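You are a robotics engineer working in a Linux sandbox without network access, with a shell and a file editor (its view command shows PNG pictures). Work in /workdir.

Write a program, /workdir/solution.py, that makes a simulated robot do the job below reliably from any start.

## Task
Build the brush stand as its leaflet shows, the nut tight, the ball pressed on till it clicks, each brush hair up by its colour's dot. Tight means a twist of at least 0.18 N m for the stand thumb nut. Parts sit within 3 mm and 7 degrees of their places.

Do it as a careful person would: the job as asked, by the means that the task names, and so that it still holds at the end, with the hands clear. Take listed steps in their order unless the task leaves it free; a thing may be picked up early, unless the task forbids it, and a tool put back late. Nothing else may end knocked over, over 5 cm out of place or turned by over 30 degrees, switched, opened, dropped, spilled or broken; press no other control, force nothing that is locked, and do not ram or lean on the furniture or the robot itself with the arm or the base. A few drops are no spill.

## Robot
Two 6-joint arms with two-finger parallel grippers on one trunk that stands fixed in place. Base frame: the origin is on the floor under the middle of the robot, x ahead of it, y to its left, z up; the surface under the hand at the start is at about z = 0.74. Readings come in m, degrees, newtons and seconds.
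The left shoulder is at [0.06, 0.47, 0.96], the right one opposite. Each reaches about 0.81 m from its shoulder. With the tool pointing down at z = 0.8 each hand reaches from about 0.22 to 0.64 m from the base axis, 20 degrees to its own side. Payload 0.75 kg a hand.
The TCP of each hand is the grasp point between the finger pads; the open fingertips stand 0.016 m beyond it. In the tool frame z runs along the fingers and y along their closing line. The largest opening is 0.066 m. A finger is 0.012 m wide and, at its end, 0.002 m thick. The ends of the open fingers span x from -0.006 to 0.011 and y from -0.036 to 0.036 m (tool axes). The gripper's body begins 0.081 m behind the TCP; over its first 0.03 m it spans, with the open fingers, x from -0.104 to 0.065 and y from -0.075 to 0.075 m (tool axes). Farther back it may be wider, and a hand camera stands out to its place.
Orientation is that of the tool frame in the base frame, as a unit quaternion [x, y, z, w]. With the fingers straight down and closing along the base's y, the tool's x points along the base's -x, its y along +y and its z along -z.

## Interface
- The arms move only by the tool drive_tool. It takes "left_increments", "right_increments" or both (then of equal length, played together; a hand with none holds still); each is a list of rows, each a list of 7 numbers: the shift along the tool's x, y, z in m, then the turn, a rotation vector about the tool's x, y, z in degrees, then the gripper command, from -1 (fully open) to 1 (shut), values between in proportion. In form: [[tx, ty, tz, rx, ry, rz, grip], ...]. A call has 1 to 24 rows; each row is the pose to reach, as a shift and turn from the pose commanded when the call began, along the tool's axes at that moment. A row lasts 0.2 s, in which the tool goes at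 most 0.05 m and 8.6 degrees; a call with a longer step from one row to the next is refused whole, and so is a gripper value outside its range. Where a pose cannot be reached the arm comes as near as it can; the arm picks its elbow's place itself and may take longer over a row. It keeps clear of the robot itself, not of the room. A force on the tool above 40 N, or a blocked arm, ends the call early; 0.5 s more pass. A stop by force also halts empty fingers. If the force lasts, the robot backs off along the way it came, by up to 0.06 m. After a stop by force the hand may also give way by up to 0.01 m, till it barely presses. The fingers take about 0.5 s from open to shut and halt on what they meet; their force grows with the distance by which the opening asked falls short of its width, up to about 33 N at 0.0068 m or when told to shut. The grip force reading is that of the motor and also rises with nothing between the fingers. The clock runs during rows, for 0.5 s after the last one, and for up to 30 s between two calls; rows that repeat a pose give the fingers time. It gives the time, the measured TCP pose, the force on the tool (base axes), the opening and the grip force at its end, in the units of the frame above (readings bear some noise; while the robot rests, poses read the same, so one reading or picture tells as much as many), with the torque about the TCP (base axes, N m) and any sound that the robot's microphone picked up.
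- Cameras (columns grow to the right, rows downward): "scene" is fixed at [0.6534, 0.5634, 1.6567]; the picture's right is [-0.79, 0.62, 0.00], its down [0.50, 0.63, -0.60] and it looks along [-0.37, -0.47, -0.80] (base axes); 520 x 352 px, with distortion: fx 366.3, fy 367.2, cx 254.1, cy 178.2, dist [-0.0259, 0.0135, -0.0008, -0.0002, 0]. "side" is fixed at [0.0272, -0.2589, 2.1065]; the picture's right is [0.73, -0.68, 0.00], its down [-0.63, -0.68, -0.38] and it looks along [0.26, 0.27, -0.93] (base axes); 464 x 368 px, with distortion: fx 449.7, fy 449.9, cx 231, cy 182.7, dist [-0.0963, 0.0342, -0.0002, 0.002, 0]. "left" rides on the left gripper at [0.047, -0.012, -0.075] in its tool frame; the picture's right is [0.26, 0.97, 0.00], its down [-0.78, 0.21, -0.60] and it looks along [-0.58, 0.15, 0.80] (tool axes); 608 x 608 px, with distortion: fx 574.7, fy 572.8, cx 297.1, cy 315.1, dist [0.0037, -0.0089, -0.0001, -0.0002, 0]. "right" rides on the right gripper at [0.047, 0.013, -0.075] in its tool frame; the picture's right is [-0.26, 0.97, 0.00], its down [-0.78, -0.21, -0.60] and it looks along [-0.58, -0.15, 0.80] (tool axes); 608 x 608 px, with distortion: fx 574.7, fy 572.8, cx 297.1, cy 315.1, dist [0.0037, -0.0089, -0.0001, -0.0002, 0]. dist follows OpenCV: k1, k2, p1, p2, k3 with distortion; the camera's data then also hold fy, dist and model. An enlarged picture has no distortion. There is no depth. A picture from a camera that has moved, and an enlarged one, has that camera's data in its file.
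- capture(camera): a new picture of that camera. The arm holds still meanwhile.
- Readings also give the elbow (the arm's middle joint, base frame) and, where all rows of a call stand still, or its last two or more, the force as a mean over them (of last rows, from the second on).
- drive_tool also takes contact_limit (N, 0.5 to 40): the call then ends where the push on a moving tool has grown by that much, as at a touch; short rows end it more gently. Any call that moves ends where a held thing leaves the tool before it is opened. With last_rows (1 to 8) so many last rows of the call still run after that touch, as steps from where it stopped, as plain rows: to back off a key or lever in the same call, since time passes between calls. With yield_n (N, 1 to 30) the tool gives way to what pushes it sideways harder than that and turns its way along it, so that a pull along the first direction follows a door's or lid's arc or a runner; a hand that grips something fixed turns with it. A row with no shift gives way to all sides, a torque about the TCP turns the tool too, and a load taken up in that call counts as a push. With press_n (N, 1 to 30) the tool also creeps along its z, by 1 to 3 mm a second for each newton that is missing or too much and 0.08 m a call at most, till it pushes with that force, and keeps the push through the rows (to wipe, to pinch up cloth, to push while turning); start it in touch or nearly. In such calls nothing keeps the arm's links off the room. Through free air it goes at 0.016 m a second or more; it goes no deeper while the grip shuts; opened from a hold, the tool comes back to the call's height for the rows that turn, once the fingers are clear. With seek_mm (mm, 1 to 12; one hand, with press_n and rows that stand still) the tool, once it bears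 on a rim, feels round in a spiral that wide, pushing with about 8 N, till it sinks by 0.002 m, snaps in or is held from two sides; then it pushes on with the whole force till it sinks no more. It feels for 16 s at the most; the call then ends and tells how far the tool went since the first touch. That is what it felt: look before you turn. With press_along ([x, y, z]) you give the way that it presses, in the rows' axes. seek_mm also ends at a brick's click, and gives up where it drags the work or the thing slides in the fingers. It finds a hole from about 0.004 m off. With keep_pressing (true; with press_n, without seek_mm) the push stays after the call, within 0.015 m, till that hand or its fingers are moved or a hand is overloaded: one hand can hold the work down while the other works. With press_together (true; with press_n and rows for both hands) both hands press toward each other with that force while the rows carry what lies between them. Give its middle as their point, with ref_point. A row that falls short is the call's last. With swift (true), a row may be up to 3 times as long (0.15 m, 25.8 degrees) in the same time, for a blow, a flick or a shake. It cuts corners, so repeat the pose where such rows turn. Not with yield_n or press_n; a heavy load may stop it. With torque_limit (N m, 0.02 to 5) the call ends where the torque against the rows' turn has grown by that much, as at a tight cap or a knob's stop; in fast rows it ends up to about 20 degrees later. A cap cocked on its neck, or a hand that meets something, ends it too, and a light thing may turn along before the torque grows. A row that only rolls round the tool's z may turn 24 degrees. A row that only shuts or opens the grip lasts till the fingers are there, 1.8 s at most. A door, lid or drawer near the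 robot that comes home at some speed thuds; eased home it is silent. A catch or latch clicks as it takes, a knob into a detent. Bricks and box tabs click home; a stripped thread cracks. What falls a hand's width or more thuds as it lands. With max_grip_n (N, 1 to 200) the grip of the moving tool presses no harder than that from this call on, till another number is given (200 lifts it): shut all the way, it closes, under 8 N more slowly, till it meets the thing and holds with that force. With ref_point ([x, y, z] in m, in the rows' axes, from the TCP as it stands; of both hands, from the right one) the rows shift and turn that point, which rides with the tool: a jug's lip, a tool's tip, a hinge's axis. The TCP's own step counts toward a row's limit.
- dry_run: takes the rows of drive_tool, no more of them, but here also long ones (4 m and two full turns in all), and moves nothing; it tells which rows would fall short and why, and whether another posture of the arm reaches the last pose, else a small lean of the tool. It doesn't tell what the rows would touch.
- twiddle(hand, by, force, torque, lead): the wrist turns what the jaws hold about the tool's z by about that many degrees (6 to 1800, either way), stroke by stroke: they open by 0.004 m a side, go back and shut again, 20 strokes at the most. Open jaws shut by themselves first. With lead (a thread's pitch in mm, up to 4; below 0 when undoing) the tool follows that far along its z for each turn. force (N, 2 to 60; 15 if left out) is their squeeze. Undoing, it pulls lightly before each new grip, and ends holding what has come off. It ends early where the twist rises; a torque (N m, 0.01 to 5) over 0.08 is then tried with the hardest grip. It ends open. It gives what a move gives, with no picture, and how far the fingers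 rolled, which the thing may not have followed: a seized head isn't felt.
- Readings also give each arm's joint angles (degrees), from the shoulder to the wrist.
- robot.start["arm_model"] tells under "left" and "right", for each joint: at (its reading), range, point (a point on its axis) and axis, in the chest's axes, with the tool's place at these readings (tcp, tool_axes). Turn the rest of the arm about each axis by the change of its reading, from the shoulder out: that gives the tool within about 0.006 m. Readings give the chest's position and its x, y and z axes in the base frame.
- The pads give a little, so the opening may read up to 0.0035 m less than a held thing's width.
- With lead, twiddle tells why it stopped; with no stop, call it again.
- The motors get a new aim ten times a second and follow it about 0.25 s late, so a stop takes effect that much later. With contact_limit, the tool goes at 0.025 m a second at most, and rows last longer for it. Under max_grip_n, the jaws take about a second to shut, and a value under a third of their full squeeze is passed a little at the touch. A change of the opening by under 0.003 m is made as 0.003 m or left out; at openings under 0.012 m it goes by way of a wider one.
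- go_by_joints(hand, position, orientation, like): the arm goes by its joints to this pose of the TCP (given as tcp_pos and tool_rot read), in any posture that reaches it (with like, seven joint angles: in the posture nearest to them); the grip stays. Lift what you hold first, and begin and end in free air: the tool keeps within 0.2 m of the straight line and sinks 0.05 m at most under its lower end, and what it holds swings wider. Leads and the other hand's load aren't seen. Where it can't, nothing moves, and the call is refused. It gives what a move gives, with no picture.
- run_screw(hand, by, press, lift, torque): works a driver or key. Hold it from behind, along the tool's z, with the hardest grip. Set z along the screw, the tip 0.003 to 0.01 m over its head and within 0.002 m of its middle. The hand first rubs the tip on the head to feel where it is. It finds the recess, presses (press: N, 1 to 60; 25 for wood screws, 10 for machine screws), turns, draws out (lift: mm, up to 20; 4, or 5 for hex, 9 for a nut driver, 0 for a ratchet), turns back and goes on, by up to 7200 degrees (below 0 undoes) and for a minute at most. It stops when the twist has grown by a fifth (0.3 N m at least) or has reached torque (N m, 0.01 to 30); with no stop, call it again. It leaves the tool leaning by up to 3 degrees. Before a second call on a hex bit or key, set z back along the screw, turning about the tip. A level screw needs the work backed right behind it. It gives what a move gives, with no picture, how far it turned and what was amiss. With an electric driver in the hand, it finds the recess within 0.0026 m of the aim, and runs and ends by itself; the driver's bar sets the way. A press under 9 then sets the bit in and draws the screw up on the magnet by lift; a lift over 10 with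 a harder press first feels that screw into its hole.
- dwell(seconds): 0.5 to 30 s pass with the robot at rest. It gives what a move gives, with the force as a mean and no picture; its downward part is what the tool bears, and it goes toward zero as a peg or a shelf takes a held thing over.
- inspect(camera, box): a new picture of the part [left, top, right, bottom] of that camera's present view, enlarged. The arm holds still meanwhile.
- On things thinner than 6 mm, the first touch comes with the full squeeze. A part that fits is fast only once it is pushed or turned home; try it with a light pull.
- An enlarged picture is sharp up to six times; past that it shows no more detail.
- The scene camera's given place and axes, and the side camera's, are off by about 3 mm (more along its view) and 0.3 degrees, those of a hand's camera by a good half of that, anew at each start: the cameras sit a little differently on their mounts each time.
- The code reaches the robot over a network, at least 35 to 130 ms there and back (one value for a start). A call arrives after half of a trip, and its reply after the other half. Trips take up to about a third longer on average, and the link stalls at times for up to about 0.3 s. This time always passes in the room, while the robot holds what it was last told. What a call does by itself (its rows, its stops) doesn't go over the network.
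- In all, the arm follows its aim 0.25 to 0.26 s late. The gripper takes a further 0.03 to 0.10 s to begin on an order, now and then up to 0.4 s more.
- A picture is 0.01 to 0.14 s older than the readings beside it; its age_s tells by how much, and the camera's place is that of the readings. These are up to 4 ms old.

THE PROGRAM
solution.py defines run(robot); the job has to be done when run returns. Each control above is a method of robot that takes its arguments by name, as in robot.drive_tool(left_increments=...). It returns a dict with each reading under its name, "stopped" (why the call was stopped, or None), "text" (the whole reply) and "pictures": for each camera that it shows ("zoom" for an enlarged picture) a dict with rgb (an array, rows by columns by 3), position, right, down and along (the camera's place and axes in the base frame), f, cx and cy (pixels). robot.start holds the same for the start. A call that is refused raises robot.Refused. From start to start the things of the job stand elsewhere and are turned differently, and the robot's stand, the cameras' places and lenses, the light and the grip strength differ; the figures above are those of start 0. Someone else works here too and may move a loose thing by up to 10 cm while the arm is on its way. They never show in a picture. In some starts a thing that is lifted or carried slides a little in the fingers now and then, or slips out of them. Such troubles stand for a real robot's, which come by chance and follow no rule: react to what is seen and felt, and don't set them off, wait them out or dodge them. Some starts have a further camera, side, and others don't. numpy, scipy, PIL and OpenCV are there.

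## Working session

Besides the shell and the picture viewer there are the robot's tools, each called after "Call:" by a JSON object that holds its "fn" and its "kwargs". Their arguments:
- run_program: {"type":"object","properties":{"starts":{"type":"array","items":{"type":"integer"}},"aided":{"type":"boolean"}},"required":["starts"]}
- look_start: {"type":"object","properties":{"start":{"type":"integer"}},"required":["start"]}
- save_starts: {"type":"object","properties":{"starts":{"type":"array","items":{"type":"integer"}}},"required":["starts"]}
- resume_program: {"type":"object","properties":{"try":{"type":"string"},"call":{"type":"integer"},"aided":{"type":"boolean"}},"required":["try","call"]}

Start 0 reads:
time_s: 0.0
left_tcp_pos: [0.2616, 0.1244, 1.0987]
left_tool_rot: [0.002, 1.0, 0.006, -0.003]
left_wrist_force: [-1.2, -0.2, -0.3]
left_moment: [-0.03, 0.03, -0.01]
left_grip_width: 0.0661
left_finger_force: 0.0
left_joint angles: [59.7, 9.3, 0.0, 70.6, 0.0, 100.8, 59.5]
left_elbow: [0.1142, 0.377, 1.2459]
right_tcp_pos: [0.3322, -0.116, 1.0005]
right_tool_rot: [-0.003, 1.0, -0.005, -0.005]
right_wrist_force: [0.2, 0.4, -0.6]
right_moment: [-0.01, -0.01, -0.01]
right_grip_width: 0.0661
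right_finger_force: 0.1
right_joint angles: [52.4, 18.3, 0.0, 76.7, 0.2, 85.9, 52.1]
right_elbow: [0.1522, -0.3509, 1.226]
chest position: [-0.0, -0.0, 0.96]
chest axes: [[1.0, 0.0, 0.0], [0.0, 1.0, 0.0], [0.0, 0.0, 1.0]]
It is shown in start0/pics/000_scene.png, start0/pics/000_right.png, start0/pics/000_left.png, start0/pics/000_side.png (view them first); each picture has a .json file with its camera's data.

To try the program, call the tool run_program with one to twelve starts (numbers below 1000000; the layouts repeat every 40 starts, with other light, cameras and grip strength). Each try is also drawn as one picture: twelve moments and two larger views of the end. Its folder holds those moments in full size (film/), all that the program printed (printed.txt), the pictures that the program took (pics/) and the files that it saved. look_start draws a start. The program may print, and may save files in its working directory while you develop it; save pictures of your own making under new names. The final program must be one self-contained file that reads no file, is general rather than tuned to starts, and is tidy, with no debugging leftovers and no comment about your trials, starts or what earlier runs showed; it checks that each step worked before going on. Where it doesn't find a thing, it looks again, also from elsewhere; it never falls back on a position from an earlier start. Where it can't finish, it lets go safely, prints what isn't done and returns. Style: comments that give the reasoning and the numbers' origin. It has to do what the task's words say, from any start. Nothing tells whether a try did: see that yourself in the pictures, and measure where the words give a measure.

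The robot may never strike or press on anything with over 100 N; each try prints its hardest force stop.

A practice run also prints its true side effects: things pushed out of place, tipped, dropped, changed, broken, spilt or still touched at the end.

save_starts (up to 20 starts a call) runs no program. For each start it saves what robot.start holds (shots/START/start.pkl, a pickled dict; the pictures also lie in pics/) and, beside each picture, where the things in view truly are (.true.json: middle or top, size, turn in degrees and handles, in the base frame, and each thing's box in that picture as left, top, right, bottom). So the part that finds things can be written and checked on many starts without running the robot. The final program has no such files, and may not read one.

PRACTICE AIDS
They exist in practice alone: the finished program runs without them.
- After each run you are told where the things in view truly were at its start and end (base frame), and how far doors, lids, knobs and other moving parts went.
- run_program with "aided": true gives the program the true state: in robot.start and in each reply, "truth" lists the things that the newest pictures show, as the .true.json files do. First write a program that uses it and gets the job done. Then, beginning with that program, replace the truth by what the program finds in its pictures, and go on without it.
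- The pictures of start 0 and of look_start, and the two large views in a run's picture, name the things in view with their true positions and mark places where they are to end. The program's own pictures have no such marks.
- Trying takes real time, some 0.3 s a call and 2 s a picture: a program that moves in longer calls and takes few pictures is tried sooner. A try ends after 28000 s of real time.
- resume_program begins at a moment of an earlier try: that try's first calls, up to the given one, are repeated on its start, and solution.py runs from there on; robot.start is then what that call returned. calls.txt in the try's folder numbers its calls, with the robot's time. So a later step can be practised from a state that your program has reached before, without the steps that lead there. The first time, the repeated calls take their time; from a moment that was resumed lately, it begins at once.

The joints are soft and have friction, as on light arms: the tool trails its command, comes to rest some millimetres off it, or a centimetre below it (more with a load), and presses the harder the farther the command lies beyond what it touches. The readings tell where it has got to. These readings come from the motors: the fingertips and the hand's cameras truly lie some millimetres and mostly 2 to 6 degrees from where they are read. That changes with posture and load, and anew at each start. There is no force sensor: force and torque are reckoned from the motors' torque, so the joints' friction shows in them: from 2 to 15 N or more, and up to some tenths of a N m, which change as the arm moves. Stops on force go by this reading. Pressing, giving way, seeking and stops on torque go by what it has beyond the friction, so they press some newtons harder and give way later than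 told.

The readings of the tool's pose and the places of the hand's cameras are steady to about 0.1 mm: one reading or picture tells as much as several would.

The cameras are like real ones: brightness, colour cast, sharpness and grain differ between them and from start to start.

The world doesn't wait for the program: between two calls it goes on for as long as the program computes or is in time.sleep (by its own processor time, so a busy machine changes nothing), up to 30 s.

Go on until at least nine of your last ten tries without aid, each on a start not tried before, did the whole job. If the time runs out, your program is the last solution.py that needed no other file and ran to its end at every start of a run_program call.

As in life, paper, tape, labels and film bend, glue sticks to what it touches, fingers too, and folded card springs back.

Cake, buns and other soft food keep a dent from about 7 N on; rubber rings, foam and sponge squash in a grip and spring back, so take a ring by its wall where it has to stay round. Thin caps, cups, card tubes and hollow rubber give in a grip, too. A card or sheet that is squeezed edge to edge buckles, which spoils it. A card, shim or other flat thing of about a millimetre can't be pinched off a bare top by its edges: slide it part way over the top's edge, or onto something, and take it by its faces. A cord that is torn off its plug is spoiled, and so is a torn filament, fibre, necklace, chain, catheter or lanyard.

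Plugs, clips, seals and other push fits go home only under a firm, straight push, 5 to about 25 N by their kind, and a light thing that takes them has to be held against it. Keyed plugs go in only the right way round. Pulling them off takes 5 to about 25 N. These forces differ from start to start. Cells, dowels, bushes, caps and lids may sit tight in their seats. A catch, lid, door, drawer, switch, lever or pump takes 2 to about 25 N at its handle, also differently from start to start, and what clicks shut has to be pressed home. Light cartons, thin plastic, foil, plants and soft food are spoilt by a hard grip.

```bash
cd /workdir && ls -laR . | head -60 && cat start0/pics/*.json && nproc && free -g && python3 -c "import numpy, scipy, cv2, PIL, sys; print(sys.version, numpy.__version__, scipy.__version__, cv2.__version__, PIL.__version__)"
```

```text
.:
total 16
drwxr-xr-x  4 agent agent 4096 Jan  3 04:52 .
drwxr-xr-x 22 root  root  4096 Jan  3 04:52 ..
drwxr-xr-x  2 agent agent 4096 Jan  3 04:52 pics
drwxr-xr-x  3 agent agent 4096 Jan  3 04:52 start0

./pics:
total 8
drwxr-xr-x 2 agent agent 4096 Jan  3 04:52 .
drwxr-xr-x 4 agent agent 4096 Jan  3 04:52 ..

./start0:
total 12
drwxr-xr-x 3 agent agent 4096 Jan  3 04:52 .
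drwxr-xr-x 4 agent agent 4096 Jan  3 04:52 ..
drwxr-xr-x 2 agent agent 4096 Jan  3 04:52 pics

./start0/pics:
total 1480
drwxr-xr-x 2 agent agent   4096 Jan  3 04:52 .
drwxr-xr-x 3 agent agent   4096 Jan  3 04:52 ..
-rw-r--r-- 1 agent agent    276 Jan  1  1970 000_left.json
-rw-r--r-- 1 agent agent 465881 Jan  1  1970 000_left.png
-rw-r--r-- 1 agent agent    281 Jan  1  1970 000_right.json
-rw-r--r-- 1 agent agent 404342 Jan  1  1970 000_right.png
-rw-r--r-- 1 agent agent    277 Jan  1  1970 000_scene.json
-rw-r--r-- 1 agent agent 326600 Jan  1  1970 000_scene.png
-rw-r--r-- 1 agent agent    277 Jan  1  1970 000_side.json
-rw-r--r-- 1 agent agent 290521 Jan  1  1970 000_side.png
{"position": [0.2149, 0.1108, 1.174], "right": [-0.2527, 0.9674, 0.0115], "down": [0.7804, 0.1968, 0.5934], "along": [0.5719, 0.159, -0.8047], "f": 574.7, "cx": 297.1, "cy": 315.1, "fy": 572.8, "dist": [0.0037, -0.0089, -0.0001, -0.0002, 0], "model": "radial", "age_s": 0.079}{"position": [0.2858, -0.1034, 1.0758], "right": [0.2518, 0.9677, -0.0147], "down": [0.7834, -0.1949, 0.5902], "along": [0.5683, -0.1602, -0.8071], "f": 574.7, "cx": 297.1, "cy": 315.1, "fy": 572.8, "dist": [0.0037, -0.0089, -0.0001, -0.0002, 0], "model": "radial", "age_s": 0.071}{"position": [0.6534, 0.5634, 1.6567], "right": [-0.7854, 0.619, 0.0], "down": [0.4956, 0.6288, -0.5992], "along": [-0.3709, -0.4706, -0.8006], "f": 366.3, "cx": 254.1, "cy": 178.2, "fy": 367.2, "dist": [-0.0259, 0.0135, -0.0008, -0.0002, 0], "model": "radial", "age_s": 0.071}{"position": [0.0272, -0.2589, 2.1065], "right": [0.7313, -0.6821, 0.0], "down": [-0.6322, -0.6778, -0.3754], "along": [0.2561, 0.2745, -0.9268], "f": 449.7, "cx": 231.0, "cy": 182.7, "fy": 449.9, "dist": [-0.0963, 0.0342, -0.0002, 0.002, 0], "model": "radial", "age_s": 0.087}2
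               total        used        free      shared  buff/cache   available
Mem:               3           0           3           0           0           3
Swap:              0           0           0
3.13.15 (main, Aug  5 2026, 12:25:43) [GCC 15.3.0] 2.3.5 1.16.1 4.12.0 12.3.0
```

View /workdir/start0/pics/000_scene.png

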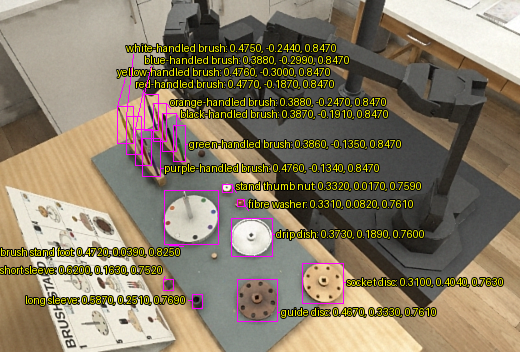

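View /workdir/start0/pics/000_right.png

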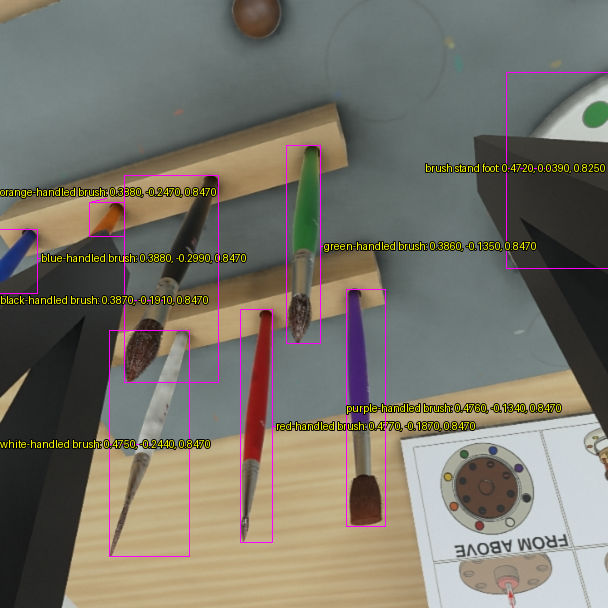

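View /workdir/start0/pics/000_left.png

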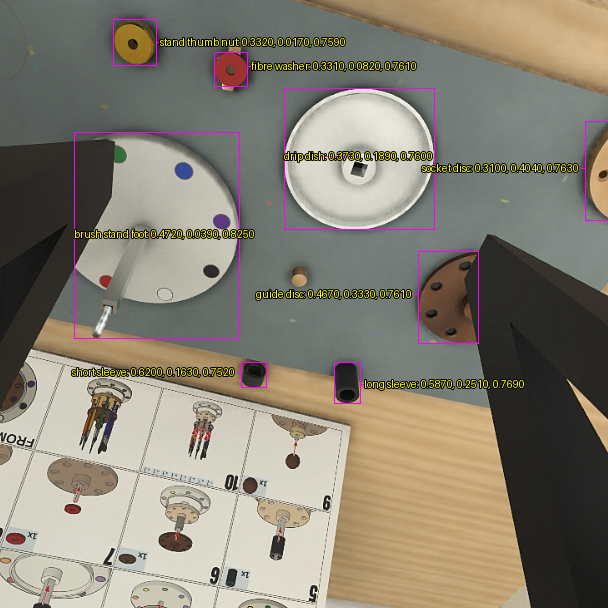

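View /workdir/start0/pics/000_side.png

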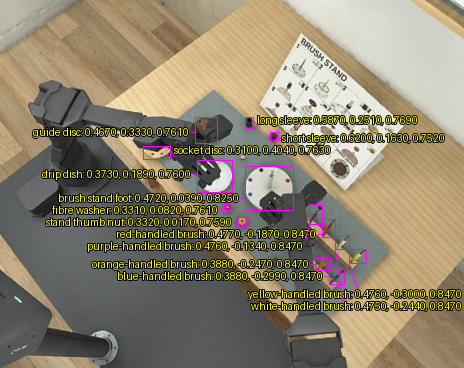

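Call:
{"fn": "save_starts", "kwargs": {"starts": [0,1,2,3,4,5,6,7,8,9,10,11,12,13,14,15,16,17,18,19]}}

```text
shots/0: start.pkl, pics/000_scene.true.json, pics/000_right.true.json, pics/000_left.true.json, pics/000_side.true.json
shots/1: start.pkl, pics/000_scene.true.json, pics/000_right.true.json, pics/000_left.true.json, pics/000_side.true.json
shots/2: start.pkl, pics/000_scene.true.json, pics/000_right.true.json, pics/000_left.true.json, pics/000_side.true.json
shots/3: start.pkl, pics/000_scene.true.json, pics/000_right.true.json, pics/000_left.true.json, pics/000_side.true.json
shots/4: start.pkl, pics/000_scene.true.json, pics/000_right.true.json, pics/000_left.true.json, pics/000_side.true.json
shots/5: start.pkl, pics/000_scene.true.json, pics/000_right.true.json, pics/000_left.true.json, pics/000_side.true.json
shots/6: start.pkl, pics/000_scene.true.json, pics/000_right.true.json, pics/000_left.true.json, pics/000_side.true.json
shots/7: start.pkl, pics/000_scene.true.json, pics/000_right.true.json, pics/000_left.true.json, pics/000_side.true.json
shots/8: start.pkl, pics/000_scene.true.json, pics/000_right.true.json, pics/000_left.true.json, pics/000_side.true.json
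shots/9: start.pkl, pics/000_scene.true.json, pics/000_right.true.json, pics/000_left.true.json, pics/000_side.true.json
shots/10: start.pkl, pics/000_scene.true.json, pics/000_right.true.json, pics/000_left.true.json, pics/000_side.true.json
shots/11: start.pkl, pics/000_scene.true.json, pics/000_right.true.json, pics/000_left.true.json, pics/000_side.true.json
shots/12: start.pkl, pics/000_scene.true.json, pics/000_right.true.json, pics/000_left.true.json, pics/000_side.true.json
shots/13: start.pkl, pics/000_scene.true.json, pics/000_right.true.json, pics/000_left.true.json, pics/000_side.true.json
shots/14: start.pkl, pics/000_scene.true.json, pics/000_right.true.json, pics/000_left.true.json, pics/000_side.true.json
shots/15: start.pkl, pics/000_scene.true.json, pics/000_right.true.json, pics/000_left.true.json, pics/000_side.true.json
shots/16: start.pkl, pics/000_scene.true.json, pics/000_right.true.json, pics/000_left.true.json, pics/000_side.true.json
shots/17: start.pkl, pics/000_scene.true.json, pics/000_right.true.json, pics/000_left.true.json, pics/000_side.true.json
shots/18: start.pkl, pics/000_scene.true.json, pics/000_right.true.json, pics/000_left.true.json, pics/000_side.true.json
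shots/19: start.pkl, pics/000_scene.true.json, pics/000_right.true.json, pics/000_left.true.json, pics/000_side.true.json
```

Call:
{"fn": "save_starts", "kwargs": {"starts": [20,21,22,23,24,25,26,27,28,29,30,31,32,33,34,35,36,37,38,39]}}

```text
shots/20: start.pkl, pics/000_scene.true.json, pics/000_right.true.json, pics/000_left.true.json, pics/000_side.true.json
shots/21: start.pkl, pics/000_scene.true.json, pics/000_right.true.json, pics/000_left.true.json, pics/000_side.true.json
shots/22: start.pkl, pics/000_scene.true.json, pics/000_right.true.json, pics/000_left.true.json, pics/000_side.true.json
shots/23: start.pkl, pics/000_scene.true.json, pics/000_right.true.json, pics/000_left.true.json, pics/000_side.true.json
shots/24: start.pkl, pics/000_scene.true.json, pics/000_right.true.json, pics/000_left.true.json, pics/000_side.true.json
shots/25: start.pkl, pics/000_scene.true.json, pics/000_right.true.json, pics/000_left.true.json, pics/000_side.true.json
shots/26: start.pkl, pics/000_scene.true.json, pics/000_right.true.json, pics/000_left.true.json, pics/000_side.true.json
shots/27: start.pkl, pics/000_scene.true.json, pics/000_right.true.json, pics/000_left.true.json, pics/000_side.true.json
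shots/28: start.pkl, pics/000_scene.true.json, pics/000_right.true.json, pics/000_left.true.json, pics/000_side.true.json
shots/29: start.pkl, pics/000_scene.true.json, pics/000_right.true.json, pics/000_left.true.json, pics/000_side.true.json
shots/30: start.pkl, pics/000_scene.true.json, pics/000_right.true.json, pics/000_left.true.json, pics/000_side.true.json
shots/31: start.pkl, pics/000_scene.true.json, pics/000_right.true.json, pics/000_left.true.json, pics/000_side.true.json
shots/32: start.pkl, pics/000_scene.true.json, pics/000_right.true.json, pics/000_left.true.json, pics/000_side.true.json
shots/33: start.pkl, pics/000_scene.true.json, pics/000_right.true.json, pics/000_left.true.json, pics/000_side.true.json
shots/34: start.pkl, pics/000_scene.true.json, pics/000_right.true.json, pics/000_left.true.json, pics/000_side.true.json
shots/35: start.pkl, pics/000_scene.true.json, pics/000_right.true.json, pics/000_left.true.json, pics/000_side.true.json
shots/36: start.pkl, pics/000_scene.true.json, pics/000_right.true.json, pics/000_left.true.json, pics/000_side.true.json
shots/37: start.pkl, pics/000_scene.true.json, pics/000_right.true.json, pics/000_left.true.json, pics/000_side.true.json
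shots/38: start.pkl, pics/000_scene.true.json, pics/000_right.true.json, pics/000_left.true.json, pics/000_side.true.json
shots/39: start.pkl, pics/000_scene.true.json, pics/000_right.true.json, pics/000_left.true.json, pics/000_side.true.json
```

```bash
cd /workdir && ls -la shots/0 shots/0/pics && cat shots/0/pics/000_scene.true.json && python3 -c "
import pickle
d=pickle.load(open('shots/0/start.pkl','rb'))
for k,v in d.items():
    if k=='pictures':
        for c,p in v.items(): print(c,{a:(b if a!='rgb' else b.shape) for a,b in p.items()})
    else: print(k,repr(v))
"
```

```text
shots/0:
total 3220
drwxr-xr-x  3 agent agent    4096 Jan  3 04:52 .
drwxr-xr-x 42 agent agent    4096 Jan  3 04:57 ..
drwxr-xr-x  2 agent agent    4096 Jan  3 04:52 pics
-rw-r--r--  1 agent agent 3284859 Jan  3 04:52 start.pkl

shots/0/pics:
total 1480
drwxr-xr-x 2 agent agent   4096 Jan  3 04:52 .
drwxr-xr-x 3 agent agent   4096 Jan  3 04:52 ..
-rw-r--r-- 1 agent agent    276 Jan  1  1970 000_left.json
-rw-r--r-- 1 agent agent 469868 Jan  1  1970 000_left.png
-rw-r--r-- 1 agent agent   2625 Jan  1  1970 000_left.true.json
-rw-r--r-- 1 agent agent    281 Jan  1  1970 000_right.json
-rw-r--r-- 1 agent agent 409439 Jan  1  1970 000_right.png
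-rw-r--r-- 1 agent agent   2628 Jan  1  1970 000_right.true.json
-rw-r--r-- 1 agent agent    277 Jan  1  1970 000_scene.json
-rw-r--r-- 1 agent agent 312684 Jan  1  1970 000_scene.png
-rw-r--r-- 1 agent agent   2862 Jan  1  1970 000_scene.true.json
-rw-r--r-- 1 agent agent    277 Jan  1  1970 000_side.json
-rw-r--r-- 1 agent agent 276043 Jan  1  1970 000_side.png
-rw-r--r-- 1 agent agent   2805 Jan  1  1970 000_side.true.json
{"time_s": 0.0, "things": [{"name": "brush stand foot", "centre": [0.472, 0.039, 0.825], "size": [0.152, 0.152, 0.146], "yaw": -89.0, "tilt": 0, "foot_top_z": [0.752, 0.898], "box": [164, 190, 218, 244]}, {"name": "drip dish", "centre": [0.373, 0.189, 0.76], "size": [0.111, 0.111, 0.016], "yaw": 91.0, "tilt": 0, "foot_top_z": [0.752, 0.768], "box": [231, 218, 272, 256]}, {"name": "short sleeve", "centre": [0.62, 0.163, 0.752], "size": [0.023, 0.023, 0.014], "yaw": 92.0, "tilt": 90, "foot_top_z": [0.735, 0.768], "box": [163, 279, 173, 290]}, {"name": "socket disc", "centre": [0.31, 0.404, 0.763], "size": [0.098, 0.098, 0.023], "yaw": -130.0, "tilt": 0, "foot_top_z": [0.752, 0.775], "box": [302, 263, 343, 303]}, {"name": "long sleeve", "centre": [0.587, 0.251, 0.769], "size": [0.023, 0.023, 0.034], "yaw": -87.0, "tilt": 0, "foot_top_z": [0.752, 0.786], "box": [192, 294, 202, 308]}, {"name": "guide disc", "centre": [0.467, 0.333, 0.761], "size": [0.098, 0.098, 0.018], "yaw": 151.0, "tilt": 0, "foot_top_z": [0.752, 0.77], "box": [237, 279, 277, 321]}, {"name": "fibre washer", "centre": [0.331, 0.082, 0.761], "size": [0.022, 0.022, 0.003], "yaw": -89.0, "tilt": 0, "foot_top_z": [0.76, 0.763], "box": [237, 199, 244, 206]}, {"name": "red-handled brush", "centre": [0.477, -0.187, 0.847], "size": [0.01, 0.01, 0.19], "yaw": -89.0, "tilt": 179, "foot_top_z": [0.752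, 0.942], "box": [135, 129, 151, 165]}, {"name": "orange-handled brush", "centre": [0.388, -0.247, 0.847], "size": [0.01, 0.01, 0.19], "yaw": -89.0, "tilt": 178, "foot_top_z": [0.752, 0.942], "box": [153, 103, 166, 141]}, {"name": "yellow-handled brush", "centre": [0.476, -0.3, 0.847], "size": [0.01, 0.01, 0.19], "yaw": -89.0, "tilt": 180, "foot_top_z": [0.752, 0.942], "box": [117, 106, 133, 143]}, {"name": "green-handled brush", "centre": [0.386, -0.135, 0.847], "size": [0.01, 0.01, 0.19], "yaw": -89.0, "tilt": 178, "foot_top_z": [0.752, 0.942], "box": [173, 125, 185, 161]}, {"name": "blue-handled brush", "centre": [0.388, -0.299, 0.847], "size": [0.01, 0.01, 0.19], "yaw": -89.0, "tilt": 178, "foot_top_z": [0.752, 0.942], "box": [144, 94, 158, 130]}, {"name": "purple-handled brush", "centre": [0.476, -0.134, 0.847], "size": [0.013, 0.01, 0.19], "yaw": -89.0, "tilt": 178, "foot_top_z": [0.752, 0.942], "box": [142, 138, 160, 176]}, {"name": "black-handled brush", "centre": [0.387, -0.191, 0.847], "size": [0.011, 0.011, 0.19], "yaw": -89.0, "tilt": 178, "foot_top_z": [0.752, 0.942], "box": [162, 113, 176, 151]}, {"name": "white-handled brush", "centre": [0.475, -0.244, 0.847], "size": [0.01, 0.01, 0.19], "yaw": -89.0, "tilt": 180, "foot_top_z": [0.752, 0.942], "box": [126, 116, 141, 154]}, {"name": "stand thumb nut", "centre": [0.332, 0.017, 0.759], "size": [0.026, 0.026, 0.014], "yaw": -89.0, "tilt": 0, "foot_top_z": [0.752, 0.766], "box": [222, 184, 232, 192]}]}stopped None
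text 'time_s: 0.0\nleft_tcp_pos: [0.2616, 0.1244, 1.0987]\nleft_tool_rot: [0.002, 1.0, 0.006, -0.003]\nleft_wrist_force: [-1.2, -0.2, -0.3]\nleft_moment: [-0.03, 0.03, -0.01]\nleft_grip_width: 0.0661\nleft_finger_force: 0.0\nleft_joint angles: [59.7, 9.3, 0.0, 70.6, 0.0, 100.8, 59.5]\nleft_elbow: [0.1142, 0.377, 1.2459]\nright_tcp_pos: [0.3322, -0.116, 1.0005]\nright_tool_rot: [-0.003, 1.0, -0.005, -0.005]\nright_wrist_force: [0.2, 0.4, -0.6]\nright_moment: [-0.01, -0.01, -0.01]\nright_grip_width: 0.0661\nright_finger_force: 0.1\nright_joint angles: [52.4, 18.3, 0.0, 76.7, 0.2, 85.9, 52.1]\nright_elbow: [0.1522, -0.3509, 1.226]\nchest position: [-0.0, -0.0, 0.96]\nchest axes: [[1.0, 0.0, 0.0], [0.0, 1.0, 0.0], [0.0, 0.0, 1.0]]'
time_s 0.0
left_tcp_pos [0.2616, 0.1244, 1.0987]
left_tool_rot [0.002, 1.0, 0.006, -0.003]
left_wrist_force [-1.2, -0.2, -0.3]
left_moment [-0.03, 0.03, -0.01]
left_grip_width 0.0661
left_finger_force 0.0
left_joint angles [59.7, 9.3, 0.0, 70.6, 0.0, 100.8, 59.5]
left_elbow [0.1142, 0.377, 1.2459]
right_tcp_pos [0.3322, -0.116, 1.0005]
right_tool_rot [-0.003, 1.0, -0.005, -0.005]
right_wrist_force [0.2, 0.4, -0.6]
right_moment [-0.01, -0.01, -0.01]
right_grip_width 0.0661
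right_finger_force 0.1
right_joint angles [52.4, 18.3, 0.0, 76.7, 0.2, 85.9, 52.1]
right_elbow [0.1522, -0.3509, 1.226]
chest position [-0.0, -0.0, 0.96]
chest axes [[1.0, 0.0, 0.0], [0.0, 1.0, 0.0], [0.0, 0.0, 1.0]]
scene {'position': array([0.6534, 0.5634, 1.6567]), 'right': array([-0.7854,  0.619 ,  0.    ]), 'down': array([ 0.4956,  0.6288, -0.5992]), 'along': array([-0.3709, -0.4706, -0.8006]), 'f': 366.3, 'cx': 254.1, 'cy': 178.2, 'fy': 367.2, 'dist': array([-0.0259,  0.0135, -0.0008, -0.0002,  0.    ]), 'model': 'radial', 'age_s': 0.071, 'rgb': (352, 520, 3)}
right {'position': array([ 0.2858, -0.1034,  1.0758]), 'right': array([ 0.2518,  0.9677, -0.0147]), 'down': array([ 0.7834, -0.1949,  0.5902]), 'along': array([ 0.5683, -0.1602, -0.8071]), 'f': 574.7, 'cx': 297.1, 'cy': 315.1, 'fy': 572.8, 'dist': array([ 0.0037, -0.0089, -0.0001, -0.0002,  0.    ]), 'model': 'radial', 'age_s': 0.071, 'rgb': (608, 608, 3)}
left {'position': array([0.2149, 0.1108, 1.174 ]), 'right': array([-0.2527,  0.9674,  0.0115]), 'down': array([0.7804, 0.1968, 0.5934]), 'along': array([ 0.5719,  0.159 , -0.8047]), 'f': 574.7, 'cx': 297.1, 'cy': 315.1, 'fy': 572.8, 'dist': array([ 0.0037, -0.0089, -0.0001, -0.0002,  0.    ]), 'model': 'radial', 'age_s': 0.079, 'rgb': (608, 608, 3)}
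side {'position': array([ 0.0272, -0.2589,  2.1065]), 'right': array([ 0.7313, -0.6821,  0.    ]), 'down': array([-0.6322, -0.6778, -0.3754]), 'along': array([ 0.2561,  0.2745, -0.9268]), 'f': 449.7, 'cx': 231.0, 'cy': 182.7, 'fy': 449.9, 'dist': array([-0.0963,  0.0342, -0.0002,  0.002 ,  0.    ]), 'model': 'radial', 'age_s': 0.087, 'rgb': (368, 464, 3)}
arm_model {'left': {'at': [59.74, 9.34, 0.0, 70.64, 0.01, 100.83, 59.53], 'range': [[-175.0, 175.0], [-104.0, 70.0], [0.0, 0.0], [2.0, 178.0], [-175.0, 175.0], [-105.0, 126.0], [-175.0, 175.0]], 'point': [[0.06, 0.47, -0.048], [0.06, 0.47, 0.0], [0.06, 0.47, 0.0], [0.1141, 0.3772, 0.2864], [0.2134, 0.2071, 0.3212], [0.263, 0.122, 0.3386], [0.2622, 0.1233, 0.2338]], 'axis': [[0.0, 0.0, -1.0], [0.8638, 0.5039, 0.0], [0.0, 0.0, 0.0], [0.8638, 0.5039, 0.0], [-0.4962, 0.8506, -0.174], [0.8638, 0.5039, -0.0001], [0.0072, -0.0121, 0.9999]], 'slides': [False, False, False, False, False, False, False], 'tcp': [0.2616, 0.1244, 0.1388], 'tool_axes': [[-1.0, 0.0029, 0.0064], [0.0029, 0.9999, 0.0121], [-0.0064, 0.0121, -0.9999]]}, 'right': {'at': [52.4, 18.31, 0.0, 76.66, 0.16, 85.92, 52.06], 'range': [[-175.0, 175.0], [-104.0, 70.0], [0.0, 0.0], [2.0, 178.0], [-175.0, 175.0], [-105.0, 126.0], [-175.0, 175.0]], 'point': [[0.06, -0.47, -0.0481], [0.06, -0.47, 0.0], [0.06, -0.47, 0.0], [0.152, -0.3505, 0.2661], [0.2736, -0.1927, 0.2488], [0.3344, -0.1138, 0.2401], [0.3332, -0.1149, 0.1354]], 'axis': [[0.0, 0.0, 1.0], [-0.7922, 0.6102, 0.0], [0.0, 0.0, 0.0], [-0.7922, 0.6102, 0.0], [0.6079, 0.7893, -0.0866], [-0.7921, 0.6104, 0.0028], [-0.0117, -0.0105, -0.9999]], 'slides': [False, False, False, False, False, False, False], 'tcp': [0.3321, -0.1159, 0.0404], 'tool_axes': [[-0.9999, -0.0047, 0.0109], [-0.0048, 0.9999, -0.0105], [-0.0109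, -0.0105, -0.9999]]}}
```

```bash
cd /workdir && cat > summ.py <<'E'
import json,pickle,glob,os
for s in range(40):
    d=pickle.load(open(f'shots/{s}/start.pkl','rb'))
    th={}
    for f in glob.glob(f'shots/{s}/pics/*.true.json'):
        for t in json.load(open(f))['things']: th[t['name']]=t
    print('==',s,list(d['pictures']),d['left_tcp_pos'],d['right_tcp_pos'],d['chest position'],d['pictures']['scene']['position'],d['pictures']['scene']['rgb'].shape,d['pictures']['left']['rgb'].shape,d['pictures']['left']['f'])
    for n,t in sorted(th.items()):
        print('   ',n,t['centre'],t['size'],t['yaw'],t['tilt'],t['foot_top_z'])
E
python3 summ.py > summ.txt; head -110 summ.txt; grep == summ.txt
```

```text
== 0 ['scene', 'right', 'left', 'side'] [0.2616, 0.1244, 1.0987] [0.3322, -0.116, 1.0005] [-0.0, -0.0, 0.96] [0.6534 0.5634 1.6567] (352, 520, 3) (608, 608, 3) 574.7
    black-handled brush [0.387, -0.191, 0.847] [0.011, 0.011, 0.19] -89.0 178 [0.752, 0.942]
    blue-handled brush [0.388, -0.299, 0.847] [0.01, 0.01, 0.19] -89.0 178 [0.752, 0.942]
    brush stand foot [0.472, 0.039, 0.825] [0.152, 0.152, 0.146] -89.0 0 [0.752, 0.898]
    drip dish [0.373, 0.189, 0.76] [0.111, 0.111, 0.016] 91.0 0 [0.752, 0.768]
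    fibre washer [0.331, 0.082, 0.761] [0.022, 0.022, 0.003] -89.0 0 [0.76, 0.763]
    green-handled brush [0.386, -0.135, 0.847] [0.01, 0.01, 0.19] -89.0 178 [0.752, 0.942]
    guide disc [0.467, 0.333, 0.761] [0.098, 0.098, 0.018] 151.0 0 [0.752, 0.77]
    long sleeve [0.587, 0.251, 0.769] [0.023, 0.023, 0.034] -87.0 0 [0.752, 0.786]
    orange-handled brush [0.388, -0.247, 0.847] [0.01, 0.01, 0.19] -89.0 178 [0.752, 0.942]
    purple-handled brush [0.476, -0.134, 0.847] [0.013, 0.01, 0.19] -89.0 178 [0.752, 0.942]
    red-handled brush [0.477, -0.187, 0.847] [0.01, 0.01, 0.19] -89.0 179 [0.752, 0.942]
    short sleeve [0.62, 0.163, 0.752] [0.023, 0.023, 0.014] 92.0 90 [0.735, 0.768]
    socket disc [0.31, 0.404, 0.763] [0.098, 0.098, 0.023] -130.0 0 [0.752, 0.775]
    stand thumb nut [0.332, 0.017, 0.759] [0.026, 0.026, 0.014] -89.0 0 [0.752, 0.766]
    white-handled brush [0.475, -0.244, 0.847] [0.01, 0.01, 0.19] -89.0 180 [0.752, 0.942]
    yellow-handled brush [0.476, -0.3, 0.847] [0.01, 0.01, 0.19] -89.0 180 [0.752, 0.942]
== 1 ['scene', 'right', 'left', 'side'] [0.3371, 0.1029, 0.9994] [0.3547, -0.2203, 1.0579] [-0.0001, -0.0001, 0.96] [ 0.7228 -0.4852  1.6315] (352, 520, 3) (608, 608, 3) 574.7
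    black-handled brush [0.379, -0.276, 0.847] [0.011, 0.011, 0.19] -90.0 178 [0.752, 0.942]
    blue-handled brush [0.379, -0.384, 0.847] [0.01, 0.01, 0.19] -90.0 178 [0.752, 0.942]
    brush stand foot [0.467, -0.047, 0.825] [0.152, 0.152, 0.146] -90.0 0 [0.752, 0.898]
    drip dish [0.362, 0.128, 0.76] [0.111, 0.111, 0.016] -90.0 0 [0.752, 0.768]
    fibre washer [0.327, -0.002, 0.761] [0.022, 0.022, 0.003] -90.0 0 [0.76, 0.763]
    green-handled brush [0.379, -0.22, 0.847] [0.01, 0.01, 0.19] -90.0 178 [0.752, 0.942]
    guide disc [0.533, 0.24, 0.761] [0.098, 0.098, 0.018] 171.0 0 [0.752, 0.77]
    long sleeve [0.593, 0.123, 0.769] [0.023, 0.023, 0.034] -153.0 0 [0.752, 0.786]
    orange-handled brush [0.379, -0.332, 0.847] [0.01, 0.01, 0.19] -90.0 178 [0.752, 0.942]
    purple-handled brush [0.469, -0.22, 0.847] [0.013, 0.01, 0.19] -90.0 178 [0.752, 0.942]
    red-handled brush [0.469, -0.275, 0.847] [0.01, 0.01, 0.19] -90.0 179 [0.752, 0.942]
    short sleeve [0.427, -0.163, 0.759] [0.023, 0.023, 0.014] -91.0 0 [0.752, 0.766]
    socket disc [0.359, 0.29, 0.763] [0.098, 0.098, 0.023] -170.0 0 [0.752, 0.775]
    stand thumb nut [0.327, -0.067, 0.759] [0.026, 0.026, 0.014] -90.0 0 [0.752, 0.766]
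    white-handled brush [0.467, -0.33, 0.847] [0.01, 0.01, 0.19] -90.0 180 [0.752, 0.942]
    yellow-handled brush [0.467, -0.386, 0.847] [0.01, 0.01, 0.19] -90.0 180 [0.752, 0.942]
== 2 ['scene', 'right', 'left', 'side'] [0.319, 0.2707, 1.1085] [0.2829, -0.0558, 1.0701] [-0.0, 0.0001, 0.9601] [ 0.4749 -0.4969  1.5956] (352, 520, 3) (608, 608, 3) 574.7
    black-handled brush [0.381, -0.124, 0.847] [0.011, 0.011, 0.19] -90.0 178 [0.752, 0.942]
    blue-handled brush [0.381, -0.232, 0.847] [0.01, 0.01, 0.19] -90.0 178 [0.752, 0.942]
    brush stand foot [0.471, 0.104, 0.825] [0.152, 0.152, 0.146] -90.0 0 [0.752, 0.898]
    drip dish [0.349, 0.284, 0.76] [0.111, 0.111, 0.016] 127.0 0 [0.752, 0.768]
    fibre washer [0.332, 0.15, 0.761] [0.022, 0.022, 0.003] -90.0 0 [0.76, 0.763]
    green-handled brush [0.382, -0.068, 0.847] [0.01, 0.01, 0.19] -90.0 178 [0.752, 0.942]
    guide disc [0.578, 0.354, 0.761] [0.098, 0.098, 0.018] 175.0 0 [0.752, 0.77]
    long sleeve [0.246, 0.091, 0.751] [0.023, 0.023, 0.034] 88.0 90 [0.738, 0.765]
    orange-handled brush [0.381, -0.18, 0.847] [0.01, 0.01, 0.19] -90.0 178 [0.752, 0.942]
    purple-handled brush [0.472, -0.069, 0.847] [0.013, 0.01, 0.19] -90.0 178 [0.752, 0.942]
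    red-handled brush [0.472, -0.124, 0.847] [0.01, 0.01, 0.19] -90.0 179 [0.752, 0.942]
    short sleeve [0.494, 0.26, 0.759] [0.023, 0.023, 0.014] 7.0 0 [0.752, 0.766]
    socket disc [0.431, 0.467, 0.763] [0.098, 0.098, 0.023] -73.0 0 [0.752, 0.775]
    stand thumb nut [0.331, 0.085, 0.759] [0.026, 0.026, 0.014] -90.0 0 [0.752, 0.766]
    white-handled brush [0.469, -0.179, 0.847] [0.01, 0.01, 0.19] -90.0 180 [0.752, 0.942]
    yellow-handled brush [0.468, -0.235, 0.847] [0.01, 0.01, 0.19] -90.0 180 [0.752, 0.942]
== 3 ['scene', 'right', 'left', 'side'] [0.2683, 0.1083, 1.063] [0.3218, -0.7199, 0.9908] [0.0, -0.0002, 0.96] [-0.1356 -0.6411  1.7963] (352, 520, 3) (608, 608, 3) 574.7
    black-handled brush [0.377, -0.219, 0.847] [0.011, 0.011, 0.19] -90.0 178 [0.752, 0.942]
    blue-handled brush [0.377, -0.327, 0.847] [0.01, 0.01, 0.19] -90.0 178 [0.752, 0.942]
    brush stand foot [0.465, 0.01, 0.825] [0.152, 0.152, 0.146] -90.0 0 [0.752, 0.898]
    drip dish [0.36, 0.185, 0.76] [0.111, 0.111, 0.016] -90.0 0 [0.752, 0.768]
    fibre washer [0.325, 0.055, 0.761] [0.022, 0.022, 0.003] -90.0 0 [0.76, 0.763]
    green-handled brush [0.377, -0.163, 0.847] [0.01, 0.01, 0.19] -90.0 178 [0.752, 0.942]
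    guide disc [0.537, 0.332, 0.761] [0.098, 0.098, 0.018] -93.0 0 [0.752, 0.77]
    long sleeve [0.621, 0.242, 0.751] [0.023, 0.023, 0.034] 89.0 90 [0.735, 0.767]
    orange-handled brush [0.377, -0.275, 0.847] [0.01, 0.01, 0.19] -90.0 178 [0.752, 0.942]
    purple-handled brush [0.467, -0.163, 0.847] [0.013, 0.01, 0.19] -90.0 178 [0.752, 0.942]
    red-handled brush [0.467, -0.219, 0.847] [0.01, 0.01, 0.19] -90.0 178 [0.752, 0.942]
    short sleeve [0.466, 0.244, 0.759] [0.023, 0.023, 0.014] -91.0 0 [0.752, 0.766]
    socket disc [0.317, 0.39, 0.763] [0.098, 0.098, 0.023] 142.0 0 [0.752, 0.775]
    stand thumb nut [0.325, -0.01, 0.759] [0.026, 0.026, 0.014] -90.0 0 [0.752, 0.766]
    white-handled brush [0.465, -0.273, 0.847] [0.01, 0.01, 0.19] -90.0 180 [0.752, 0.942]
    yellow-handled brush [0.465, -0.329, 0.847] [0.01, 0.01, 0.19] -90.0 180 [0.752, 0.942]
== 4 ['scene', 'right', 'left', 'side'] [0.2789, 0.0734, 1.0576] [0.3725, -0.1865, 1.0002] [-0.0001, 0.0001, 0.9599] [0.6409 0.713  1.4326] (352, 520, 3) (608, 608, 3) 574.7
    black-handled brush [0.377, -0.269, 0.847] [0.011, 0.011, 0.19] -90.0 178 [0.752, 0.942]
    blue-handled brush [0.377, -0.377, 0.847] [0.01, 0.01, 0.19] -90.0 178 [0.752, 0.942]
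    brush stand foot [0.465, -0.04, 0.825] [0.152, 0.152, 0.146] -90.0 0 [0.752, 0.898]
    drip dish [0.36, 0.135, 0.76] [0.111, 0.111, 0.016] -90.0 0 [0.752, 0.768]
    fibre washer [0.325, 0.005, 0.761] [0.022, 0.022, 0.003] -90.0 0 [0.76, 0.763]
    green-handled brush [0.377, -0.213, 0.847] [0.01, 0.01, 0.19] -90.0 178 [0.752, 0.942]
    guide disc [0.519, 0.246, 0.761] [0.098, 0.098, 0.018] 33.0 0 [0.752, 0.77]
    long sleeve [0.576, -0.055, 0.769] [0.023, 0.023, 0.034] -59.0 0 [0.752, 0.786]
    orange-handled brush [0.377, -0.325, 0.847] [0.01, 0.01, 0.19] -90.0 178 [0.752, 0.942]
    purple-handled brush [0.467, -0.213, 0.847] [0.013, 0.01, 0.19] -90.0 178 [0.752, 0.942]
    red-handled brush [0.467, -0.268, 0.847] [0.01, 0.01, 0.19] -90.0 179 [0.752, 0.942]
    short sleeve [0.258, 0.078, 0.751] [0.023, 0.023, 0.014] 87.0 90 [0.735, 0.767]
    socket disc [0.364, 0.336, 0.763] [0.098, 0.098, 0.023] 146.0 0 [0.752, 0.775]
    stand thumb nut [0.325, -0.06, 0.759] [0.026, 0.026, 0.014] -90.0 0 [0.752, 0.766]
    white-handled brush [0.465, -0.323, 0.847] [0.01, 0.01, 0.19] -90.0 180 [0.752, 0.942]
    yellow-handled brush [0.464, -0.378, 0.847] [0.01, 0.01, 0.19] -90.0 179 [0.752, 0.942]
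== 5 ['scene', 'right', 'left', 'side'] [0.2584, 0.1307, 1.0977] [0.3449, -0.6928, 0.9979] [-0.0, -0.0001, 0.9598] [-0.3271  0.3588  1.5095] (352, 520, 3) (608, 608, 3) 574.7
    black-handled brush [0.432, -0.165, 0.847] [0.011, 0.011, 0.19] -89.0 178 [0.752, 0.942]
    blue-handled brush [0.434, -0.273, 0.847] [0.01, 0.01, 0.19] -89.0 178 [0.752, 0.942]
    brush stand foot [0.516, 0.065, 0.825] [0.152, 0.152, 0.146] -89.0 0 [0.752, 0.898]
    drip dish [0.407, 0.238, 0.76] [0.111, 0.111, 0.016] -89.0 0 [0.752, 0.768]
    fibre washer [0.375, 0.108, 0.761] [0.022, 0.022, 0.003] -89.0 0 [0.76, 0.763]
    green-handled brush [0.431, -0.109, 0.847] [0.01, 0.01, 0.19] -89.0 178 [0.752, 0.942]
    guide disc [0.569, 0.391, 0.761] [0.098, 0.098, 0.018] 82.0 0 [0.752, 0.77]
    long sleeve [0.636, 0.217, 0.769] [0.023, 0.023, 0.034] 34.0 0 [0.752, 0.786]
    orange-handled brush [0.433, -0.222, 0.847] [0.01, 0.01, 0.19] -89.0 178 [0.752, 0.942]
    purple-handled brush [0.521, -0.108, 0.847] [0.013, 0.01, 0.19] -89.0 178 [0.752, 0.942]
    red-handled brush [0.522, -0.164, 0.847] [0.01, 0.01, 0.19] -89.0 178 [0.752, 0.942]
    short sleeve [0.623, -0.146, 0.759] [0.023, 0.023, 0.014] 137.0 0 [0.752, 0.766]
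    socket disc [0.338, 0.368, 0.763] [0.098, 0.098, 0.023] 11.0 0 [0.752, 0.775]
    stand thumb nut [0.376, 0.043, 0.759] [0.026, 0.026, 0.014] -89.0 0 [0.752, 0.766]
    white-handled brush [0.521, -0.218, 0.847] [0.01, 0.01, 0.19] -89.0 180 [0.752, 0.942]
    yellow-handled brush [0.522, -0.274, 0.847] [0.01, 0.01, 0.19] -89.0 180 [0.752, 0.942]
== 6 ['scene', 'right', 'left', 'side'] [0.3518, 0.2257, 1.078] [0.3492, -0.0475, 1.0265] [-0.0001, -0.0001, 0.96] [ 0.4766 -0.4297  1.6591] (352, 520, 3) (608, 608, 3) 574.7
    black-handled brush [0.426, -0.12, 0.847] [0.011, 0.011, 0.19] -92.0 178 [0.752, 0.942]
    blue-handled brush [0.423, -0.228, 0.847] [0.01, 0.01, 0.19] -92.0 178 [0.752, 0.942]
    brush stand foot [0.522, 0.105, 0.825] [0.152, 0.152, 0.146] -92.0 0 [0.752, 0.898]
    drip dish [0.423, 0.284, 0.76] [0.111, 0.111, 0.016] -92.0 0 [0.752, 0.768]
    fibre washer [0.383, 0.155, 0.761] [0.022, 0.022, 0.003] -92.0 0 [0.76, 0.763]
    green-handled brush [0.428, -0.065, 0.847] [0.01, 0.01, 0.19] -92.0 178 [0.752, 0.942]
    guide disc [0.618, 0.367, 0.761] [0.098, 0.098, 0.018] 164.0 0 [0.752, 0.77]
== 0 ['scene', 'right', 'left', 'side'] [0.2616, 0.1244, 1.0987] [0.3322, -0.116, 1.0005] [-0.0, -0.0, 0.96] [0.6534 0.5634 1.6567] (352, 520, 3) (608, 608, 3) 574.7
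== 1 ['scene', 'right', 'left', 'side'] [0.3371, 0.1029, 0.9994] [0.3547, -0.2203, 1.0579] [-0.0001, -0.0001, 0.96] [ 0.7228 -0.4852  1.6315] (352, 520, 3) (608, 608, 3) 574.7
== 2 ['scene', 'right', 'left', 'side'] [0.319, 0.2707, 1.1085] [0.2829, -0.0558, 1.0701] [-0.0, 0.0001, 0.9601] [ 0.4749 -0.4969  1.5956] (352, 520, 3) (608, 608, 3) 574.7
== 3 ['scene', 'right', 'left', 'side'] [0.2683, 0.1083, 1.063] [0.3218, -0.7199, 0.9908] [0.0, -0.0002, 0.96] [-0.1356 -0.6411  1.7963] (352, 520, 3) (608, 608, 3) 574.7
== 4 ['scene', 'right', 'left', 'side'] [0.2789, 0.0734, 1.0576] [0.3725, -0.1865, 1.0002] [-0.0001, 0.0001, 0.9599] [0.6409 0.713  1.4326] (352, 520, 3) (608, 608, 3) 574.7
== 5 ['scene', 'right', 'left', 'side'] [0.2584, 0.1307, 1.0977] [0.3449, -0.6928, 0.9979] [-0.0, -0.0001, 0.9598] [-0.3271  0.3588  1.5095] (352, 520, 3) (608, 608, 3) 574.7
== 6 ['scene', 'right', 'left', 'side'] [0.3518, 0.2257, 1.078] [0.3492, -0.0475, 1.0265] [-0.0001, -0.0001, 0.96] [ 0.4766 -0.4297  1.6591] (352, 520, 3) (608, 608, 3) 574.7
== 7 ['scene', 'right', 'left', 'side'] [0.3266, 0.1323, 1.0] [0.3097, -0.1698, 1.0791] [-0.0, 0.0001, 0.96] [ 0.1096 -1.0275  1.5369] (352, 520, 3) (608, 608, 3) 574.7
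== 8 ['scene', 'right', 'left', 'side'] [0.2944, 0.297, 1.1165] [0.3502, -0.0399, 0.9989] [0.0001, 0.0001, 0.96] [ 0.3286 -0.9181  1.6003] (352, 520, 3) (608, 608, 3) 574.7
== 9 ['scene', 'right', 'left', 'side'] [0.3196, 0.1508, 1.0492] [0.4152, -0.7682, 0.9916] [-0.0, -0.0001, 0.9599] [-0.2682 -0.9024  2.0043] (352, 520, 3) (608, 608, 3) 574.7
== 10 ['scene', 'right', 'left', 'side'] [0.2736, 0.092, 1.0603] [0.3189, -0.7231, 0.9919] [-0.0001, 0.0002, 0.96] [0.3331 0.7057 1.6029] (352, 520, 3) (608, 608, 3) 574.7
== 11 ['scene', 'right', 'left', 'side'] [0.3145, 0.1609, 1.0438] [0.3726, -0.1856, 1.0001] [-0.0, -0.0002, 0.9599] [ 0.145  -0.7065  1.375 ] (352, 520, 3) (608, 608, 3) 574.7
== 12 ['scene', 'right', 'left', 'side'] [0.3096, 0.1701, 1.0494] [0.3481, -0.6887, 0.9979] [-0.0001, -0.0001, 0.96] [ 0.014  -1.102   1.8843] (352, 520, 3) (608, 608, 3) 574.7
== 13 ['scene', 'right', 'left', 'side'] [0.3782, 0.1758, 1.0] [0.4191, -0.7633, 0.9943] [-0.0, 0.0, 0.96] [-0.0352 -1.0538  1.9994] (352, 520, 3) (608, 608, 3) 574.7
== 14 ['scene', 'right', 'left', 'side'] [0.3053, 0.1783, 1.1189] [0.3455, -0.6949, 1.0719] [-0.0001, -0.0001, 0.9599] [-0.0472 -0.5725  1.7667] (352, 520, 3) (608, 608, 3) 574.7
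== 15 ['scene', 'right', 'left', 'side'] [0.3578, 0.2144, 1.0311] [0.3397, -0.091, 0.999] [0.0001, -0.0, 0.96] [0.752  0.6716 1.583 ] (352, 520, 3) (608, 608, 3) 574.7
== 16 ['scene', 'right', 'left', 'side'] [0.299, 0.1899, 1.1292] [0.2824, -0.0604, 1.0747] [-0.0001, -0.0001, 0.96] [0.0961 0.7887 1.5287] (352, 520, 3) (608, 608, 3) 574.7
== 17 ['scene', 'right', 'left', 'side'] [0.3439, 0.0782, 0.9996] [0.3002, -0.1864, 1.1202] [0.0003, -0.0, 0.9599] [ 0.4052 -0.7754  1.461 ] (352, 520, 3) (608, 608, 3) 574.7
== 18 ['scene', 'right', 'left', 'side'] [0.2936, 0.1984, 1.114] [0.3496, -0.0397, 0.9989] [0.0, -0.0001, 0.9601] [0.1066 0.8599 1.4562] (352, 520, 3) (608, 608, 3) 574.7
== 19 ['scene', 'right', 'left', 'side'] [0.3142, 0.1613, 1.0798] [0.3689, -0.1936, 0.9999] [0.0002, -0.0002, 0.96] [0.8519 0.6935 1.4429] (352, 520, 3) (608, 608, 3) 574.7
== 20 ['scene', 'right', 'left', 'side'] [0.2619, 0.1236, 1.0947] [0.2722, -0.0952, 1.0672] [0.0001, 0.0, 0.9599] [0.2485 1.1604 1.6334] (352, 520, 3) (608, 608, 3) 574.7
== 21 ['scene', 'right', 'left', 'side'] [0.4157, 0.3326, 1.0279] [0.352, 0.0003, 0.9984] [0.0001, 0.0002, 0.9599] [ 0.1852 -0.0452  1.8225] (352, 520, 3) (608, 608, 3) 574.7
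== 22 ['scene', 'right', 'left', 'side'] [0.3786, 0.175, 0.9999] [0.3256, -0.1357, 1.031] [0.0002, 0.0, 0.9603] [-0.2745  0.64    1.8684] (352, 520, 3) (608, 608, 3) 574.7
== 23 ['scene', 'right', 'left', 'side'] [0.3676, 0.1978, 1.0004] [0.3729, -0.1851, 0.9997] [0.0001, -0.0001, 0.9598] [0.8239 0.5209 1.5917] (352, 520, 3) (608, 608, 3) 574.7
== 24 ['scene', 'right', 'left', 'side'] [0.2636, 0.1201, 1.0711] [0.3364, -0.106, 1.0334] [-0.0, 0.0001, 0.9601] [0.2258 0.6627 1.562 ] (352, 520, 3) (608, 608, 3) 574.7
== 25 ['scene', 'right', 'left', 'side'] [0.3514, 0.2261, 1.0476] [0.3462, -0.6925, 1.0292] [0.0001, 0.0, 0.9601] [-0.1398 -0.6157  1.6554] (352, 520, 3) (608, 608, 3) 574.7
== 26 ['scene', 'right', 'left', 'side'] [0.3291, 0.129, 1.0495] [0.3477, -0.2311, 1.0266] [-0.0001, 0.0001, 0.9599] [ 0.1733 -0.722   1.3869] (352, 520, 3) (608, 608, 3) 574.7
== 27 ['scene', 'right', 'left', 'side'] [0.4133, 0.336, 1.0833] [0.2872, -0.0231, 1.0475] [0.0001, -0.0002, 0.9599] [ 0.6526 -0.3982  1.6632] (352, 520, 3) (608, 608, 3) 574.7
== 28 ['scene', 'right', 'left', 'side'] [0.3778, 0.2976, 1.0531] [0.3832, -0.6345, 1.0297] [0.0001, -0.0, 0.96] [ 0.4698 -0.9536  1.5356] (352, 520, 3) (608, 608, 3) 574.7
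== 29 ['scene', 'right', 'left', 'side'] [0.4426, 0.3605, 1.06] [0.3469, -0.06, 0.9992] [-0.0001, -0.0001, 0.96] [ 0.6299 -0.6766  1.8518] (352, 520, 3) (608, 608, 3) 574.7
== 30 ['scene', 'right', 'left', 'side'] [0.3383, 0.2448, 1.0534] [0.3479, -0.0519, 0.9993] [-0.0001, -0.0001, 0.9601] [-0.0066  0.8548  1.3917] (352, 520, 3) (608, 608, 3) 574.7
== 31 ['scene', 'right', 'left', 'side'] [0.3404, 0.3093, 1.1036] [0.3822, -0.6365, 1.021] [0.0002, -0.0001, 0.9599] [ 0.2286 -0.6093  1.8477] (352, 520, 3) (608, 608, 3) 574.7
== 32 ['scene', 'right', 'left', 'side'] [0.3241, 0.2647, 1.0984] [0.3693, -0.6584, 0.9887] [-0.0001, -0.0001, 0.9601] [ 0.1343 -0.7777  1.6683] (352, 520, 3) (608, 608, 3) 574.7
== 33 ['scene', 'right', 'left', 'side'] [0.3224, 0.1447, 1.0564] [0.3774, -0.1763, 1.0] [0.0, 0.0001, 0.9599] [-0.043  -0.2707  1.7358] (352, 520, 3) (608, 608, 3) 574.7
== 34 ['scene', 'right', 'left', 'side'] [0.346, 0.3369, 1.0599] [0.3845, -0.6327, 1.04] [0.0001, -0.0001, 0.96] [0.1789 0.2107 1.9904] (352, 520, 3) (608, 608, 3) 574.7
== 35 ['scene', 'right', 'left', 'side'] [0.2856, 0.0368, 1.0501] [0.4155, -0.3238, 1.0638] [0.0001, -0.0001, 0.96] [0.2879 0.5346 1.6572] (352, 520, 3) (608, 608, 3) 574.7
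== 36 ['scene', 'right', 'left', 'side'] [0.267, 0.1101, 1.0683] [0.3351, -0.1086, 1.0466] [0.0001, 0.0001, 0.96] [ 0.1805 -0.6784  1.4106] (352, 520, 3) (608, 608, 3) 574.7
== 37 ['scene', 'right', 'left', 'side'] [0.3582, 0.214, 1.0006] [0.3374, -0.1003, 1.0368] [0.0001, -0.0001, 0.9601] [ 0.7104 -0.7262  1.8552] (352, 520, 3) (608, 608, 3) 574.7
== 38 ['scene', 'right', 'left', 'side'] [0.3677, 0.322, 1.1127] [0.3466, -0.0638, 1.0373] [-0.0, -0.0001, 0.9599] [0.1153 0.9149 1.4068] (352, 520, 3) (608, 608, 3) 574.7
== 39 ['scene', 'right', 'left', 'side'] [0.3445, 0.2361, 1.0896] [0.3447, -0.0713, 0.9996] [0.0001, -0.0002, 0.9599] [ 0.2941 -0.6498  1.4401] (352, 520, 3) (608, 608, 3) 574.7
```

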